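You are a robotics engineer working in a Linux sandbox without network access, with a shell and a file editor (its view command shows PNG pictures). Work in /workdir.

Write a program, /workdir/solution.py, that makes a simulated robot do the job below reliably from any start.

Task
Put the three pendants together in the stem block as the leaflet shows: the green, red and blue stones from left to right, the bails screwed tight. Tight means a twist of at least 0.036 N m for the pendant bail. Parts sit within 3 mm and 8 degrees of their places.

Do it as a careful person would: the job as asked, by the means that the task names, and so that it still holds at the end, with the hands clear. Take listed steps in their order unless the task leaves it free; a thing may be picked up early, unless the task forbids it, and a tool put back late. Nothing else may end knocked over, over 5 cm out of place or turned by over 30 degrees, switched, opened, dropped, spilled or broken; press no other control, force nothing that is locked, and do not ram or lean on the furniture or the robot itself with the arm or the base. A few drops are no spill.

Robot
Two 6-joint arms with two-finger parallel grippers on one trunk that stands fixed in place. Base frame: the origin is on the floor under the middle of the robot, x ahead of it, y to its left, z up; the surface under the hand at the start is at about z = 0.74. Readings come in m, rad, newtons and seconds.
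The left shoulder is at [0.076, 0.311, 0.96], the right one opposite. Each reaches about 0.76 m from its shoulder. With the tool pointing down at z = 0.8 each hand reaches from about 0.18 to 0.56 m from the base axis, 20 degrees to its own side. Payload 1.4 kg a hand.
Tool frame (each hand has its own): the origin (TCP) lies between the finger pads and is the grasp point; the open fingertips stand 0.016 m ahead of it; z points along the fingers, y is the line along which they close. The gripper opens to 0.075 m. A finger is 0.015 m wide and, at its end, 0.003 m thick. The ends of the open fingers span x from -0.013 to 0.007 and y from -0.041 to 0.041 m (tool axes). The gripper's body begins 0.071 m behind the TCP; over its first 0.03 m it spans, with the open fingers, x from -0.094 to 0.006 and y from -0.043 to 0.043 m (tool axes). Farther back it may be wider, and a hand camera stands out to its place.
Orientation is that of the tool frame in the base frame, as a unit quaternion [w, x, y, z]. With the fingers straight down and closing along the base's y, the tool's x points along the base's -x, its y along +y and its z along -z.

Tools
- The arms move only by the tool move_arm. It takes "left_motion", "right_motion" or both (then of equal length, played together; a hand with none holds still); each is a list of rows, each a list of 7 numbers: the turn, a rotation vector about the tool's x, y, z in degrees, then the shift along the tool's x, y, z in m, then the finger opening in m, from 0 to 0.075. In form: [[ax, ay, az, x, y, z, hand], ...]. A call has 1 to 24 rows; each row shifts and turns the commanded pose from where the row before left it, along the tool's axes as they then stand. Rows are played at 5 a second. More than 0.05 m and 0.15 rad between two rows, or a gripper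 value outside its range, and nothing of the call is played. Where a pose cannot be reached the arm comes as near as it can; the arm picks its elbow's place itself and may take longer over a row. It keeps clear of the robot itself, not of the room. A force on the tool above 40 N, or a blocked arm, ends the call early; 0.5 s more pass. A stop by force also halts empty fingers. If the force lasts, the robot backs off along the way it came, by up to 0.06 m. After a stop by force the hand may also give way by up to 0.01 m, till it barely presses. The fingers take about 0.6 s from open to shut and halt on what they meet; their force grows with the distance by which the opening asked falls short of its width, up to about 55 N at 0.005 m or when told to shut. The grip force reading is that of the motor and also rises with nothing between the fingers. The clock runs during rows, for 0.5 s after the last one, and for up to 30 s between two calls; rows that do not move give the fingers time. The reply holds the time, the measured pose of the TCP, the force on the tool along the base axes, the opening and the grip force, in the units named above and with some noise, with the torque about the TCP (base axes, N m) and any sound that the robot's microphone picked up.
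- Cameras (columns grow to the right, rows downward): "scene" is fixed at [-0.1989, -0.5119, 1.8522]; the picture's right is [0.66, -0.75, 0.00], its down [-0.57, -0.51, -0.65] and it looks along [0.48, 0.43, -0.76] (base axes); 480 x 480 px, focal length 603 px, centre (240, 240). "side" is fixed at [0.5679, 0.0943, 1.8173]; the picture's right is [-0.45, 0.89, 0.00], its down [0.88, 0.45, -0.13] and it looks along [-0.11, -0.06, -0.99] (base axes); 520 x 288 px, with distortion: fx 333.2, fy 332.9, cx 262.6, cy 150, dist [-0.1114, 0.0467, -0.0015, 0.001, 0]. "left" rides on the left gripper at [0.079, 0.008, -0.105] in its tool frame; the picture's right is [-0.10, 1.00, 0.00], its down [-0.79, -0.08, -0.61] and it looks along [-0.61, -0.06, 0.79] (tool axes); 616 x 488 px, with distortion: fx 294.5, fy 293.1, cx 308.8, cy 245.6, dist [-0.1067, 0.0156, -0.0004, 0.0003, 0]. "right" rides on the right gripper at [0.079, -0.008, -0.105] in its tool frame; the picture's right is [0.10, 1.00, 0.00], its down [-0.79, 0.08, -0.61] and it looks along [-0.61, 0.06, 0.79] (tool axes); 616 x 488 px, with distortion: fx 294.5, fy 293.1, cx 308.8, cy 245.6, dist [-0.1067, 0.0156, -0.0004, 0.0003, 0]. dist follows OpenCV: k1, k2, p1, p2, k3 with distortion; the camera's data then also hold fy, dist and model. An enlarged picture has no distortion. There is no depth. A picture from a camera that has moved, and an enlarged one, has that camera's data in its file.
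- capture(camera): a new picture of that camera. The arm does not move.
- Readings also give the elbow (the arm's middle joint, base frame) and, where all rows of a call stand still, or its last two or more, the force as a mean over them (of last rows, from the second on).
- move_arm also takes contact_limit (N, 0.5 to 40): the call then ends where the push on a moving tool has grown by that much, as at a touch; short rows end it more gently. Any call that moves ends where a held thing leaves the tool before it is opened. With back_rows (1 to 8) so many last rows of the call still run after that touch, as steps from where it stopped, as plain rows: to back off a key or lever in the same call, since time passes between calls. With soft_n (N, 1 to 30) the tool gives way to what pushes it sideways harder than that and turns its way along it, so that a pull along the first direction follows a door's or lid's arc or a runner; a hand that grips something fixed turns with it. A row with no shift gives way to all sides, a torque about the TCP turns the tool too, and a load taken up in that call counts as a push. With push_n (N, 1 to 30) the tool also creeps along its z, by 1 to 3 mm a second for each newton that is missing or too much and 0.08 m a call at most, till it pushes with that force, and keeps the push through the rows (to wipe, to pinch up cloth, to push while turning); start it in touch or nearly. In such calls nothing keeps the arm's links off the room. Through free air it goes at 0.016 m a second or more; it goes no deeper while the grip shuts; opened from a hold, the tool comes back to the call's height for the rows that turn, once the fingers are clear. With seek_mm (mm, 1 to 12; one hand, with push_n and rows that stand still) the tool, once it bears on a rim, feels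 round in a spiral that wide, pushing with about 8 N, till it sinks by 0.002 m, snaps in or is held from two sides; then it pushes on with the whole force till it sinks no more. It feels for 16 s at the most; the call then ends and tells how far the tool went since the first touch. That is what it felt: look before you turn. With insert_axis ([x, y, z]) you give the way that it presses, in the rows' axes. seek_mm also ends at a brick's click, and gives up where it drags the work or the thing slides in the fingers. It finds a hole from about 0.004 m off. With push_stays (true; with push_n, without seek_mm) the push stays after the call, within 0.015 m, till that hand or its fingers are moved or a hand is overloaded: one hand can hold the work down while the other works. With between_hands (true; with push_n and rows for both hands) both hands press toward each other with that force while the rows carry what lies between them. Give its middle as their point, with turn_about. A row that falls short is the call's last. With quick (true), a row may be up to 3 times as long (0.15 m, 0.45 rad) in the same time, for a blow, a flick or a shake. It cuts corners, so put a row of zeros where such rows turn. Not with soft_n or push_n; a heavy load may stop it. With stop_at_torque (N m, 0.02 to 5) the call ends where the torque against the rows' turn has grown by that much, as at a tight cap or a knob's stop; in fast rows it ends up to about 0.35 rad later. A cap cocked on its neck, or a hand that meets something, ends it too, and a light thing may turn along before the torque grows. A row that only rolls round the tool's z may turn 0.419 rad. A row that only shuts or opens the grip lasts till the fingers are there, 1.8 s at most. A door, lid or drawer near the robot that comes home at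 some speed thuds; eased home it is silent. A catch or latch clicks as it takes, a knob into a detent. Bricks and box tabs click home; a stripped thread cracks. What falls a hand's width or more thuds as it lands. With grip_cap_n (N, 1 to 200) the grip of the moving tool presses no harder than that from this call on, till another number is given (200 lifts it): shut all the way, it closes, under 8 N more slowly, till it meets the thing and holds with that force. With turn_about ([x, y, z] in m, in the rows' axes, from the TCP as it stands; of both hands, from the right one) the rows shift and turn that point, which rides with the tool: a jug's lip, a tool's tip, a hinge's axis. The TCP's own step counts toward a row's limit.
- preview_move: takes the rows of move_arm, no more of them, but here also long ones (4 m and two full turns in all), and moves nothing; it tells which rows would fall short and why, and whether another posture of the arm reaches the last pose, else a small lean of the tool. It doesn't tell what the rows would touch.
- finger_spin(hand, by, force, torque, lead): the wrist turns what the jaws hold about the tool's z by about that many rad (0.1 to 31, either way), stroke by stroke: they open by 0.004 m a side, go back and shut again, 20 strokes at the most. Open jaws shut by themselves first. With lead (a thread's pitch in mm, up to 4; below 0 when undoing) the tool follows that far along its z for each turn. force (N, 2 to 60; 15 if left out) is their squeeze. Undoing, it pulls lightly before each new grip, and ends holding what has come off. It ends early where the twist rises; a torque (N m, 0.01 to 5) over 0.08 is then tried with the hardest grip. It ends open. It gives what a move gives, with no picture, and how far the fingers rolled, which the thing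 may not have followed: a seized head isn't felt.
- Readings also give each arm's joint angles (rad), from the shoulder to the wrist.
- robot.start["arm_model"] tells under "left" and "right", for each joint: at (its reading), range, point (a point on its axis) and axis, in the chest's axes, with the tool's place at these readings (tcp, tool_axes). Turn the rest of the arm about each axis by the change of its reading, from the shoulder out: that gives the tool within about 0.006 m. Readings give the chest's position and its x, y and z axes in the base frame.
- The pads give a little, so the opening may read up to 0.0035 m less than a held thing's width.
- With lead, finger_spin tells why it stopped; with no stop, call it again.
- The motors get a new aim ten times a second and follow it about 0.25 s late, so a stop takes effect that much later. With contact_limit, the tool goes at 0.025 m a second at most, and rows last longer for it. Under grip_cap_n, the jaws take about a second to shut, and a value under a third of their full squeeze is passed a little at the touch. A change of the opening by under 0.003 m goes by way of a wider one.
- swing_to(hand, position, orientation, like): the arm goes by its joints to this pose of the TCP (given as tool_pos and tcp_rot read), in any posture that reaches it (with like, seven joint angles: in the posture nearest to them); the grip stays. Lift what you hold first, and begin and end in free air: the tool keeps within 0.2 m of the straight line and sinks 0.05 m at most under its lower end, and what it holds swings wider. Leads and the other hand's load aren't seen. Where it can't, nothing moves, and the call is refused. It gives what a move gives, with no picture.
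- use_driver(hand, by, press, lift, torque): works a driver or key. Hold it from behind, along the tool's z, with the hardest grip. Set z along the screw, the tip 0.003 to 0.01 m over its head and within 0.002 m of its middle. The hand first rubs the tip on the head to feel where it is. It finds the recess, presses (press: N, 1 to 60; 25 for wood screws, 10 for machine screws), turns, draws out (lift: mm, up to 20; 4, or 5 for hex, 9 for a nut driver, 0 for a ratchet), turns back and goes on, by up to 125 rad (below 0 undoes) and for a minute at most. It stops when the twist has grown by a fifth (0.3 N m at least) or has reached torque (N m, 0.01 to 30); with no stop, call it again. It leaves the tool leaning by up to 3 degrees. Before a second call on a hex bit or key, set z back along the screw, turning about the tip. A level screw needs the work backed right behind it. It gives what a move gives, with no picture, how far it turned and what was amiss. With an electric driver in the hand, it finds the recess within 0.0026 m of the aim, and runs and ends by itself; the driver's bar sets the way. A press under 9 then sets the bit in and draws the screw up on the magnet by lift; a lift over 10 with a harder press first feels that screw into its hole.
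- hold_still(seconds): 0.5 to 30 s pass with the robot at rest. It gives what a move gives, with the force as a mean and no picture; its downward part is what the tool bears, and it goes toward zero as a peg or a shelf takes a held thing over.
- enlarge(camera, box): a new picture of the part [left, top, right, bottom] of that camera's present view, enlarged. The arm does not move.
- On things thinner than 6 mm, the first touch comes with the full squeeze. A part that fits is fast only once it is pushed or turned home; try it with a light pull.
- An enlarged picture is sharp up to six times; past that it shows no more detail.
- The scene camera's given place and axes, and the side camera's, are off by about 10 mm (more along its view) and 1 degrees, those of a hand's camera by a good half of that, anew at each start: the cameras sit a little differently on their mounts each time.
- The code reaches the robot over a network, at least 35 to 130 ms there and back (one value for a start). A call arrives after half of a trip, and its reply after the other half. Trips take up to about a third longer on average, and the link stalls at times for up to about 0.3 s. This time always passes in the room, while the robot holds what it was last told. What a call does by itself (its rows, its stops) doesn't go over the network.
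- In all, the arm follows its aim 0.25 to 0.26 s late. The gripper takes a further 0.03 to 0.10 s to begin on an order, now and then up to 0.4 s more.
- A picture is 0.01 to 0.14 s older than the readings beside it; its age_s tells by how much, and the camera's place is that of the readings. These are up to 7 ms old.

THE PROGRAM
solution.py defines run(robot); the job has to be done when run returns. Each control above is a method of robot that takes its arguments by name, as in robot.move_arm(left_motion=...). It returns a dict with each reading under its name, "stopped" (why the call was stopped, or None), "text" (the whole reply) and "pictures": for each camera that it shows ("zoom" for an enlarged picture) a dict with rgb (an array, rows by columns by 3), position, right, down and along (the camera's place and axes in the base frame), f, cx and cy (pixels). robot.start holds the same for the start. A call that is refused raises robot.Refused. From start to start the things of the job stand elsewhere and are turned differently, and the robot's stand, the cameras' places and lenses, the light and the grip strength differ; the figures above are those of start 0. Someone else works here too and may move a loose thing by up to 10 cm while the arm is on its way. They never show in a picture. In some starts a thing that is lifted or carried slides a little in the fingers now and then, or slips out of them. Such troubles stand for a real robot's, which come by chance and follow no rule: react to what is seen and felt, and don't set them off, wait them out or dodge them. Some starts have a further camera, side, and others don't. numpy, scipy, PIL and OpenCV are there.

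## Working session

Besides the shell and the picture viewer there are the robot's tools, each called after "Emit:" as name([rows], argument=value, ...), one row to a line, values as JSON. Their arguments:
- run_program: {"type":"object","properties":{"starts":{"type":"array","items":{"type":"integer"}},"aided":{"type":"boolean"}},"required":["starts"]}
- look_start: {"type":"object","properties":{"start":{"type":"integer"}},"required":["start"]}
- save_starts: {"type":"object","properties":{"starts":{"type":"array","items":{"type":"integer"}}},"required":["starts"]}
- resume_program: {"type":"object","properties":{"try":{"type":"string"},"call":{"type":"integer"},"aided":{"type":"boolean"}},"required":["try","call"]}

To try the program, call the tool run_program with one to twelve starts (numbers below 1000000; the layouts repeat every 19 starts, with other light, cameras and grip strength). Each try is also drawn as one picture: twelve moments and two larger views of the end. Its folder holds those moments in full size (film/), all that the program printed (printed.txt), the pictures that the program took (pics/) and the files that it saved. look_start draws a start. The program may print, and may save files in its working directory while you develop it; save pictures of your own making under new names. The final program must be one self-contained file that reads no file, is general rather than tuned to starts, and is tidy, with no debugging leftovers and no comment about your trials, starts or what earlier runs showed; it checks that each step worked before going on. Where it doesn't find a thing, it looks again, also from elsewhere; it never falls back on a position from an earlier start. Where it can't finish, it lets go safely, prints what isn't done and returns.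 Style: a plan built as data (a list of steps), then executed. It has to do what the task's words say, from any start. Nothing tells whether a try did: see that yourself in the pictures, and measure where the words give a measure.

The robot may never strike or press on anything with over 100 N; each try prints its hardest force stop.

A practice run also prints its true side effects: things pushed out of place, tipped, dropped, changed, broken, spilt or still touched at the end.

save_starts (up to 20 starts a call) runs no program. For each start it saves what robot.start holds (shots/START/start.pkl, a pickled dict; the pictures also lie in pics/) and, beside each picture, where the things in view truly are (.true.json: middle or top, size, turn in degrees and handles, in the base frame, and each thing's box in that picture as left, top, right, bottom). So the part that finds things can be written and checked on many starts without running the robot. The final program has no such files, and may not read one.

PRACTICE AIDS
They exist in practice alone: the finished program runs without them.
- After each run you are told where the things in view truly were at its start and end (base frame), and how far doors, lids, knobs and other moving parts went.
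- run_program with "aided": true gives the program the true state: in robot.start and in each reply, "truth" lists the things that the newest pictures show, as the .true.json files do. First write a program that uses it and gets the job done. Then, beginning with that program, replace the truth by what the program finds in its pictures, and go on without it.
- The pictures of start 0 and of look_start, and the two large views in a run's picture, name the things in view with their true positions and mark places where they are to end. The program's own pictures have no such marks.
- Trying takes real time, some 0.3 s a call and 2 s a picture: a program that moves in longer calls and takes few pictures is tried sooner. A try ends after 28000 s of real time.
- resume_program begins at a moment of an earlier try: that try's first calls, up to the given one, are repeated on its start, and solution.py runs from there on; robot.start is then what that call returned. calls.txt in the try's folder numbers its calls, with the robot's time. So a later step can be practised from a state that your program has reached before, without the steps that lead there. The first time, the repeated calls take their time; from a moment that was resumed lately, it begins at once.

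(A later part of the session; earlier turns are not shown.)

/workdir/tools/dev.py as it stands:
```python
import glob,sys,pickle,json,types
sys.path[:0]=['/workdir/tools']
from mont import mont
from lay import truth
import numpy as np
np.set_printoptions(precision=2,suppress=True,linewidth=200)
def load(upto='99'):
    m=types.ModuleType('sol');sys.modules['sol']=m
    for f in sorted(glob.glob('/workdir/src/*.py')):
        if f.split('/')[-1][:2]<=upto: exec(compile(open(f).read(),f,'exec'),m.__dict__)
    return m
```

View /workdir/tmp/m.png

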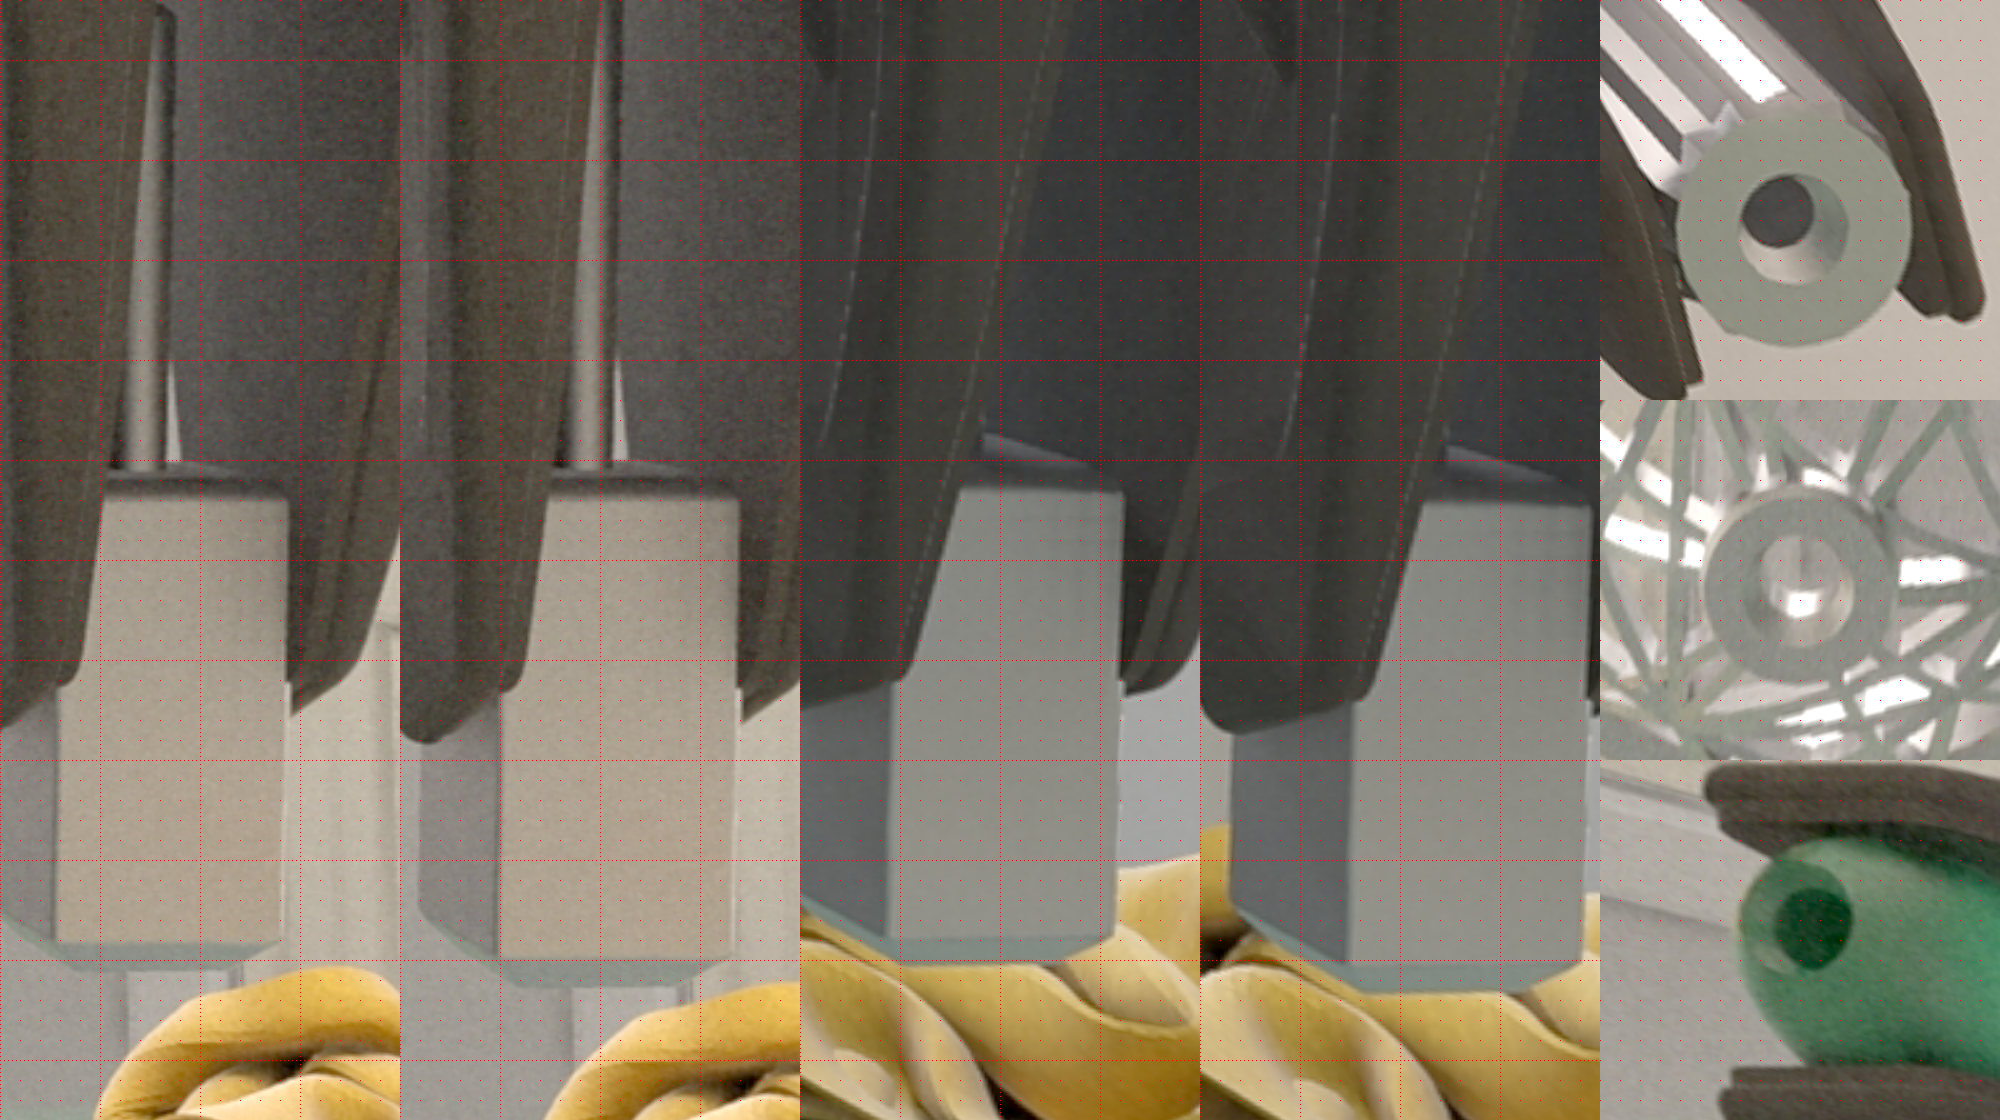

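```bash
cd /workdir && W=150 tools/lg 018_start13 298 328 "board:" ; python tools/replay.py 018_start13 219 261 308 316 401 443 cols=3 w=640
```

```text
 298 travel l [250. 420. 950.] tilt 0 miss [3.9 0.8 2.8] w 74.5
 299 travel r [309.7 98. 830.3] tilt 24 miss [0.8 -0.9 -0.9] w 39.1
 300 fit left upper dome: sup 0.77 sur 0.3 d [-0. 0. -0.] [0. 0. -0.1] 
 300 fit left upper dome: sup 0.83 sur 0.1 d [-0. -0.1 0.] [-0.6 -0.1 -0.1] 
 300 fit left stem: sup 0.70 sur 2.1 d [-2.1 0.5 -0.1] [-0. 0.2 0.1] 
 300 fit left stem: sup 0.67 sur 1.8 d [-2.2 0.1 0.2] [-0.3 0.6 -3.8] 
 300 fit left lower dome: sup 0.91 sur 2.6 d [0.3 -0.9 0.2] [0.1 -0.3 -0.2] 
 300 fit left lower dome: sup 0.86 sur 0.8 d [0.3 -1. 0.3] [0.2 -0.4 -0.5] 
 300 fit green stone: sup 0.90 sur 1.5 d [-0.1 0.1 0.2] [-0. 0.5 0.3] 
 300 fit green stone: sup 0.86 sur 0.8 d [-0.3 -0.1 0.] [0.2 -0.6 2.1] 
 300 fit block: sup 0.41 sur 0.8 d [-0. 0.1 -0.1] [0. -0. -0.] REJ
 300 = left upper dome in ('right', 'tool') [-2.8 0. 7.4] axis [-24.5 0.3] yaw -62.3
 300 = left stem in block [-69.8 0.3 34.] axis [-0.2 -0.5] yaw -90.3
 300 = left lower dome in left stem [-0.4 -0.3 5.5] axis [-0.6 0.1] yaw 73.9
 300 = green stone in left stem [-0.1 -0.4 9.7] axis [-0.1 0.4] yaw 134.3
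 300 mouth off [0.3 0.4 27.6] [-0.1 0.1 0.4]
 301 glide r miss [-0.5 1.5 1.7] [0.3 -0.1 0.4] z 61.5 F [0.8, 0.3, 2.2]
 302 fit left upper dome: sup 0.77 sur 0.3 d [-0. 0. -0.] [0. 0. -0.1] 
 302 fit left upper dome: sup 0.78 sur 0.4 d [0.1 -0.5 0.3] [-0.4 0.1 -0.1] 
 302 fit left stem: sup 0.53 sur 0.7 d [0.3 0.3 0.2] [0.1 -0.1 0.] 
 302 fit left stem: sup 0.69 sur 1.1 d [0.3 1. 0.1] [0.2 -0.2 3.] 
 302 fit left lower dome: sup 0.68 sur 5.3 d [0.8 -1.7 -0.3] [-0. 0.3 -3.5] REJ
 302 fit left lower dome: sup 0.80 sur 1.1 d [1.1 -2.1 0.1] [-0.3 -0.2 1.4] 
 302 fit green stone: sup 0.92 sur 5.2 d [0.7 -1. -0.5] [0.3 0.3 -3.5] 
 302 fit green stone: sup 0.95 sur 0.8 d [0.9 -1.5 -0.1] [-0.1 -0. -0.2] 
 302 fit block: sup 0.51 sur 2.6 d [0.8 -0.6 -0.3] [-0.1 -0.1 -0.] REJ
 302 = left upper dome in ('right', 'tool') [-2.8 0. 7.4] axis [-24.5 0.3] yaw -62.3
 302 = left stem in block [-69.6 0.7 34.] axis [-0.1 -0.6] yaw -86.8
 302 = left lower dome in left stem [-1.1 1. 5.6] axis [-0.4 -0.2] yaw 74.8
 302 = green stone in left stem [-0.7 0.9 9.6] axis [-0.1 0.3] yaw 134.0
 302 mouth off [0. -2.3 9.6] [0.3 -0.3 0.4]
 303 glide r miss [-0.5 1.3 1.8] [0.4 -0.2 0.] z 60.6 F [2.6, 2.7, 0.5]
 304 glide r miss [0.2 1.9 0.5] [0.3 -0.3 0.2] z 61.9 F [-0.3, 0.6, 1.3]
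 305 glide r miss [-0.5 -1.5 -0.7] [-0. 0.1 0.1] z 63.1 F [-1.5, 0.2, 2.4]
 306 glide r miss [0.3 -1.9 0.1] [-0. -0. -0.1] z 62.3 F [-0.1, 0.4, 2.4]
 307 glide r miss [0.5 0.3 0.6] [-0. 0.1 0.1] z 61.7 F [-0.5, 0.8, 1.7]
 308 fit left upper dome: sup 0.79 sur 0.3 d [0. 0. -0.] [0. 0. 0.1] 
 308 fit left upper dome: sup 0.86 sur 0.4 d [0.1 -0.6 0.3] [-1. 0.1 0.4] 
 308 fit left stem: sup 0.91 sur 0.7 d [-0.4 0.2 -0.1] [0. -0.2 -0.5] 
 308 fit left stem: none
 308 fit left lower dome: sup 0.82 sur 0.9 d [-0.1 0.5 -0.1] [0.1 -0.1 0.] 
 308 fit left lower dome: sup 0.84 sur 0.9 d [-0.2 0.8 -0.5] [-0.1 -0.1 1.1] 
 308 fit green stone: sup 0.53 sur 0.3 d [0. -0. 0.] [-0. -0. -0.1] 
 308 fit green stone: sup 0.93 sur 0.9 d [0.6 -1.4 -0.2] [-0.1 0.2 -0.5] 
 308 fit block: sup 0.56 sur 2.7 d [0.8 -0.5 -0.3] [-0.1 -0.1 -0.] REJ
 308 = left upper dome in ('right', 'tool') [-2.4 -0. 6.9] axis [-25.4 0.1] yaw -62.7
 308 = left stem in block [-69.9 0.8 33.9] axis [-0.1 -0.8] yaw -87.3
 308 = left lower dome in left stem [-1.1 1. 5.5] axis [-0.6 -0.1] yaw 75.2
 308 = green stone in left stem [-1.1 2.5 9.4] axis [-0.3 0.3] yaw 133.6
 308 mouth off [-0.3 -2.4 2.3] [1.9 -1. 0.8]
 309 glide r miss [2.1 -0.9 0.2] [-0. -0.2 -0.1] z 62.1 F [-0.5, 0.1, 0.3]
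 310 glide r miss [1.3 -0.6 -1.9] [-0.3 0.2 0.1] z 64.2 F [0.6, 0.5, 2.1]
 311 glide r miss [1.1 -0.6 0.] [0.1 0. -0.1] z 62.3 F [-0.4, 1.3, 1.9]
 312 glide r miss [0.4 -1.3 0.] [-0.1 0. 0.] z 62.3 F [-0.2, 0.9, 0.7]
 313 glide r miss [0.2 1.3 0.1] [0.2 -0.3 -0.2] z 62.2 F [0.2, 0.7, 2.3]
 314 sink 3.6 went [0.6 0.5 -2.1] F [-0.9, 0.8, 1.8]
 315 sink 7.2 went [2.4 2.9 -2.5] F [-0.6, 0.2, 2.5]
 316 fit left upper dome: sup 0.79 sur 0.3 d [-0. -0. 0.] [-0. 0. 0.2] 
 316 fit left upper dome: sup 0.82 sur 0.3 d [0.1 -0.4 0.3] [-0. -0. 0.4] 
 316 fit left stem: sup 0.63 sur 0.8 d [-0. -0.8 -0.4] [-0. 0.1 0.3] 
 316 fit left stem: sup 0.69 sur 3.6 d [0.7 -1.3 -0.1] [-0.6 3.6 -1.6] 
 316 fit left lower dome: sup 0.34 sur 0.5 d [-0. 0. 0.1] [0. -0. 0.1] REJ
 316 fit left lower dome: sup 0.83 sur 3.7 d [0.6 3.4 0.4] [-1.4 3. 1.4] 
 316 fit green stone: sup 0.62 sur 0.5 d [-0.1 0.4 -0.1] [0.1 0.2 0.6] 
 316 fit green stone: sup 0.94 sur 1.3 d [1.1 2.1 0.3] [0.2 0.2 0.1] 
 316 fit block: sup 0.43 sur 2.3 d [0.5 -0.8 -0.4] [-0.1 -0. -0.1] REJ
 316 = left upper dome in ('right', 'tool') [-2.4 0. 6.9] axis [-25.5 0.1] yaw -62.9
 316 = left stem in block [-69.2 0.8 33.8] axis [0.1 -0.7] yaw -86.8
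 316 = left lower dome in left stem [-2.4 -2.6 5.9] axis [-3.7 -1.1] yaw 76.2
 316 = green stone in left stem [-2.6 -0.1 9.7] axis [-0.5 0.4] yaw 133.4
 316 mouth off [1.2 1.7 0.2] [-0.8 0.5 -0.3]
 317 glide r miss [0.5 2.9 3.5] [0.5 -0.5 0.1] z 53.3 F [-0.2, 1.4, -1.6]
 318 glide r miss [1.5 2.2 3.3] [0.4 -0.1 0.] z 59.5 F [-1.5, -2.0, -2.1]
 319 fit left upper dome: sup 0.82 sur 0.2 d [0. -0. 0.] [-0. 0. 0.] 
 319 fit left upper dome: sup 0.84 sur 0.4 d [0.1 -0.2 0.2] [0. -0.3 -0.3] 
 319 fit left stem: sup 0.74 sur 1.9 d [-1.1 0.4 -0.1] [0. 0.4 1.3] 
 319 fit left stem: sup 0.79 sur 1.5 d [-0.8 -0.3 -0.3] [-0.5 1.4 1.] 
 319 fit left lower dome: sup 0.75 sur 4.1 d [-1.2 -1.7 1.] [0.4 -0.5 9.3] 
 319 fit left lower dome: sup 0.82 sur 4.1 d [-1.1 -2.2 -0.] [1.7 -4. 1.4] 
 319 fit green stone: sup 0.64 sur 2.7 d [-0. -1.5 -0.6] [0.5 0.3 1.7] 
 319 fit green stone: none
 319 fit block: sup 0.57 sur 1.7 d [0.9 -0.3 -0.3] [-0.1 -0.1 0.] 
 319 = left upper dome in ('right', 'tool') [-2.4 -0. 6.9] axis [-25.5 0.1] yaw -63.0
 319 = left stem in block [-68. -1. 33.8] axis [0.6 0.5] yaw -82.1
 319 = left lower dome in left stem [-1.5 -2.5 6.3] axis [0.3 -1.] yaw 73.8
 319 = green stone in left stem [-2.6 -0.4 9.4] axis [-0.6 0.7] yaw 131.8
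 319 mouth off [-0.9 -1.1 8.9] [0.6 1.1 0.2]
 320 glide r miss [0.5 -0.6 1.1] [-0. 0. 0.1] z 61.1 F [-0.2, 0.6, 1.0]
 321 glide r miss [-1.3 1.4 0.8] [-0. -0.3 -0.3] z 61.3 F [-1.1, -0.5, 1.3]
 322 glide r miss [-0.8 -0.9 -1.6] [-0.2 0.1 -0.1] z 63.8 F [-0.2, 0.3, 2.1]
 323 glide r miss [0.3 0.4 -0.4] [-0.1 0.1 -0.2] z 62.6 F [-0.8, 0.4, 1.0]
 324 fit left upper dome: sup 0.83 sur 0.2 d [-0. 0. -0.] [0. 0. 0.] 
 324 fit left upper dome: sup 0.80 sur 0.3 d [-0.1 0.6 -0.3] [0.8 0.1 -0.] 
 324 fit left stem: sup 0.79 sur 1.1 d [0.8 0. 0.3] [0.1 -0.1 -0.2] 
 324 fit left stem: sup 0.65 sur 3.2 d [1.8 -4.6 -1.4] [1. 0.9 -2.5] 
 324 fit left lower dome: sup 0.88 sur 4.6 d [-0.2 -0.6 -1.] [-0.1 -0.3 -0.9] 
 324 fit left lower dome: sup 0.85 sur 1.1 d [-0.3 -1. -0.7] [0.4 -0.2 -0.3] 
 324 fit green stone: sup 0.81 sur 1.0 d [-0.1 0.1 -0.2] [-0.1 -0.2 -1.] 
 324 fit green stone: sup 0.77 sur 1.0 d [-1.8 -0.2 0.1] [-0.3 0.3 1.1] 
 324 fit block: sup 0.62 sur 1.5 d [0.1 0.3 -0.1] [0. -0. 0.1] 
 324 = left upper dome in ('right', 'tool') [-2.4 0. 6.9] axis [-25.5 0.] yaw -63.0
 324 = left stem in block [-67.8 -0.9 33.8] axis [0.5 0.3] yaw -83.2
 324 = left lower dome in left stem [-1. -1.8 5.9] axis [0.4 -0.6] yaw 74.5
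 324 = green stone in left stem [-2.6 -0.8 9.1] axis [-0.5 0.5] yaw 131.6
 324 mouth off [-0.9 -1.1 2.8] [-0.4 -0.3 -0.3]
 325 glide r miss [-0.2 0.4 -0.6] [0.1 0. 0.] z 62.8 F [0.0, 0.5, 1.6]
 326 sink 4.0 went [1.1 1.6 -2.4] F [-0.6, 0.4, 1.6]
 327 sink 7.9 went [2.4 3.6 -2.5] F [-0.5, 0.6, 3.2]
 328 fit left upper dome: sup 0.80 sur 0.2 d [-0. -0. -0.] [-0. -0. 0.1] 
 328 fit left upper dome: sup 0.81 sur 0.5 d [-0.2 1.1 -0.5] [0.9 -0. 0.1] 
 328 fit left stem: sup 0.52 sur 1.9 d [0.5 0.2 -0.3] [0.5 -0.1 0.3] REJ
 328 fit left stem: sup 0.65 sur 1.7 d [0.8 1.4 0.] [-0.1 1.3 -2.4] 
 328 fit left lower dome: sup 0.69 sur 5.2 d [2. 2. 1.9] [0.6 -0.1 0.] REJ
 328 fit left lower dome: sup 0.94 sur 4.1 d [1.7 1.9 0.3] [-2.8 2.9 -0.5] 
 328 fit green stone: sup 0.92 sur 1.9 d [0.3 0.7 0.7] [0.2 -0. -0.] 
 328 fit green stone: none
 328 fit block: sup 0.58 sur 1.3 d [-0.1 -0.1 -0.1] [-0. 0. 0.] 
 328 = left upper dome in ('right', 'tool') [-2.4 0. 6.9] axis [-25.5 0.] yaw -63.1
 328 = left stem in block [-67.9 -0.9 33.8] axis [0.6 0.3] yaw -83.2
 328 = left lower dome in left stem [-2.6 -2.4 5.6] axis [-3.2 -2.6] yaw 74.1
 328 = green stone in left stem [-2.6 -0.8 9.1] axis [-0.4 0.6] yaw 131.6
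 328 mouth off [2.3 1.4 -0.2] [-1. 0.2 -0.1]
```

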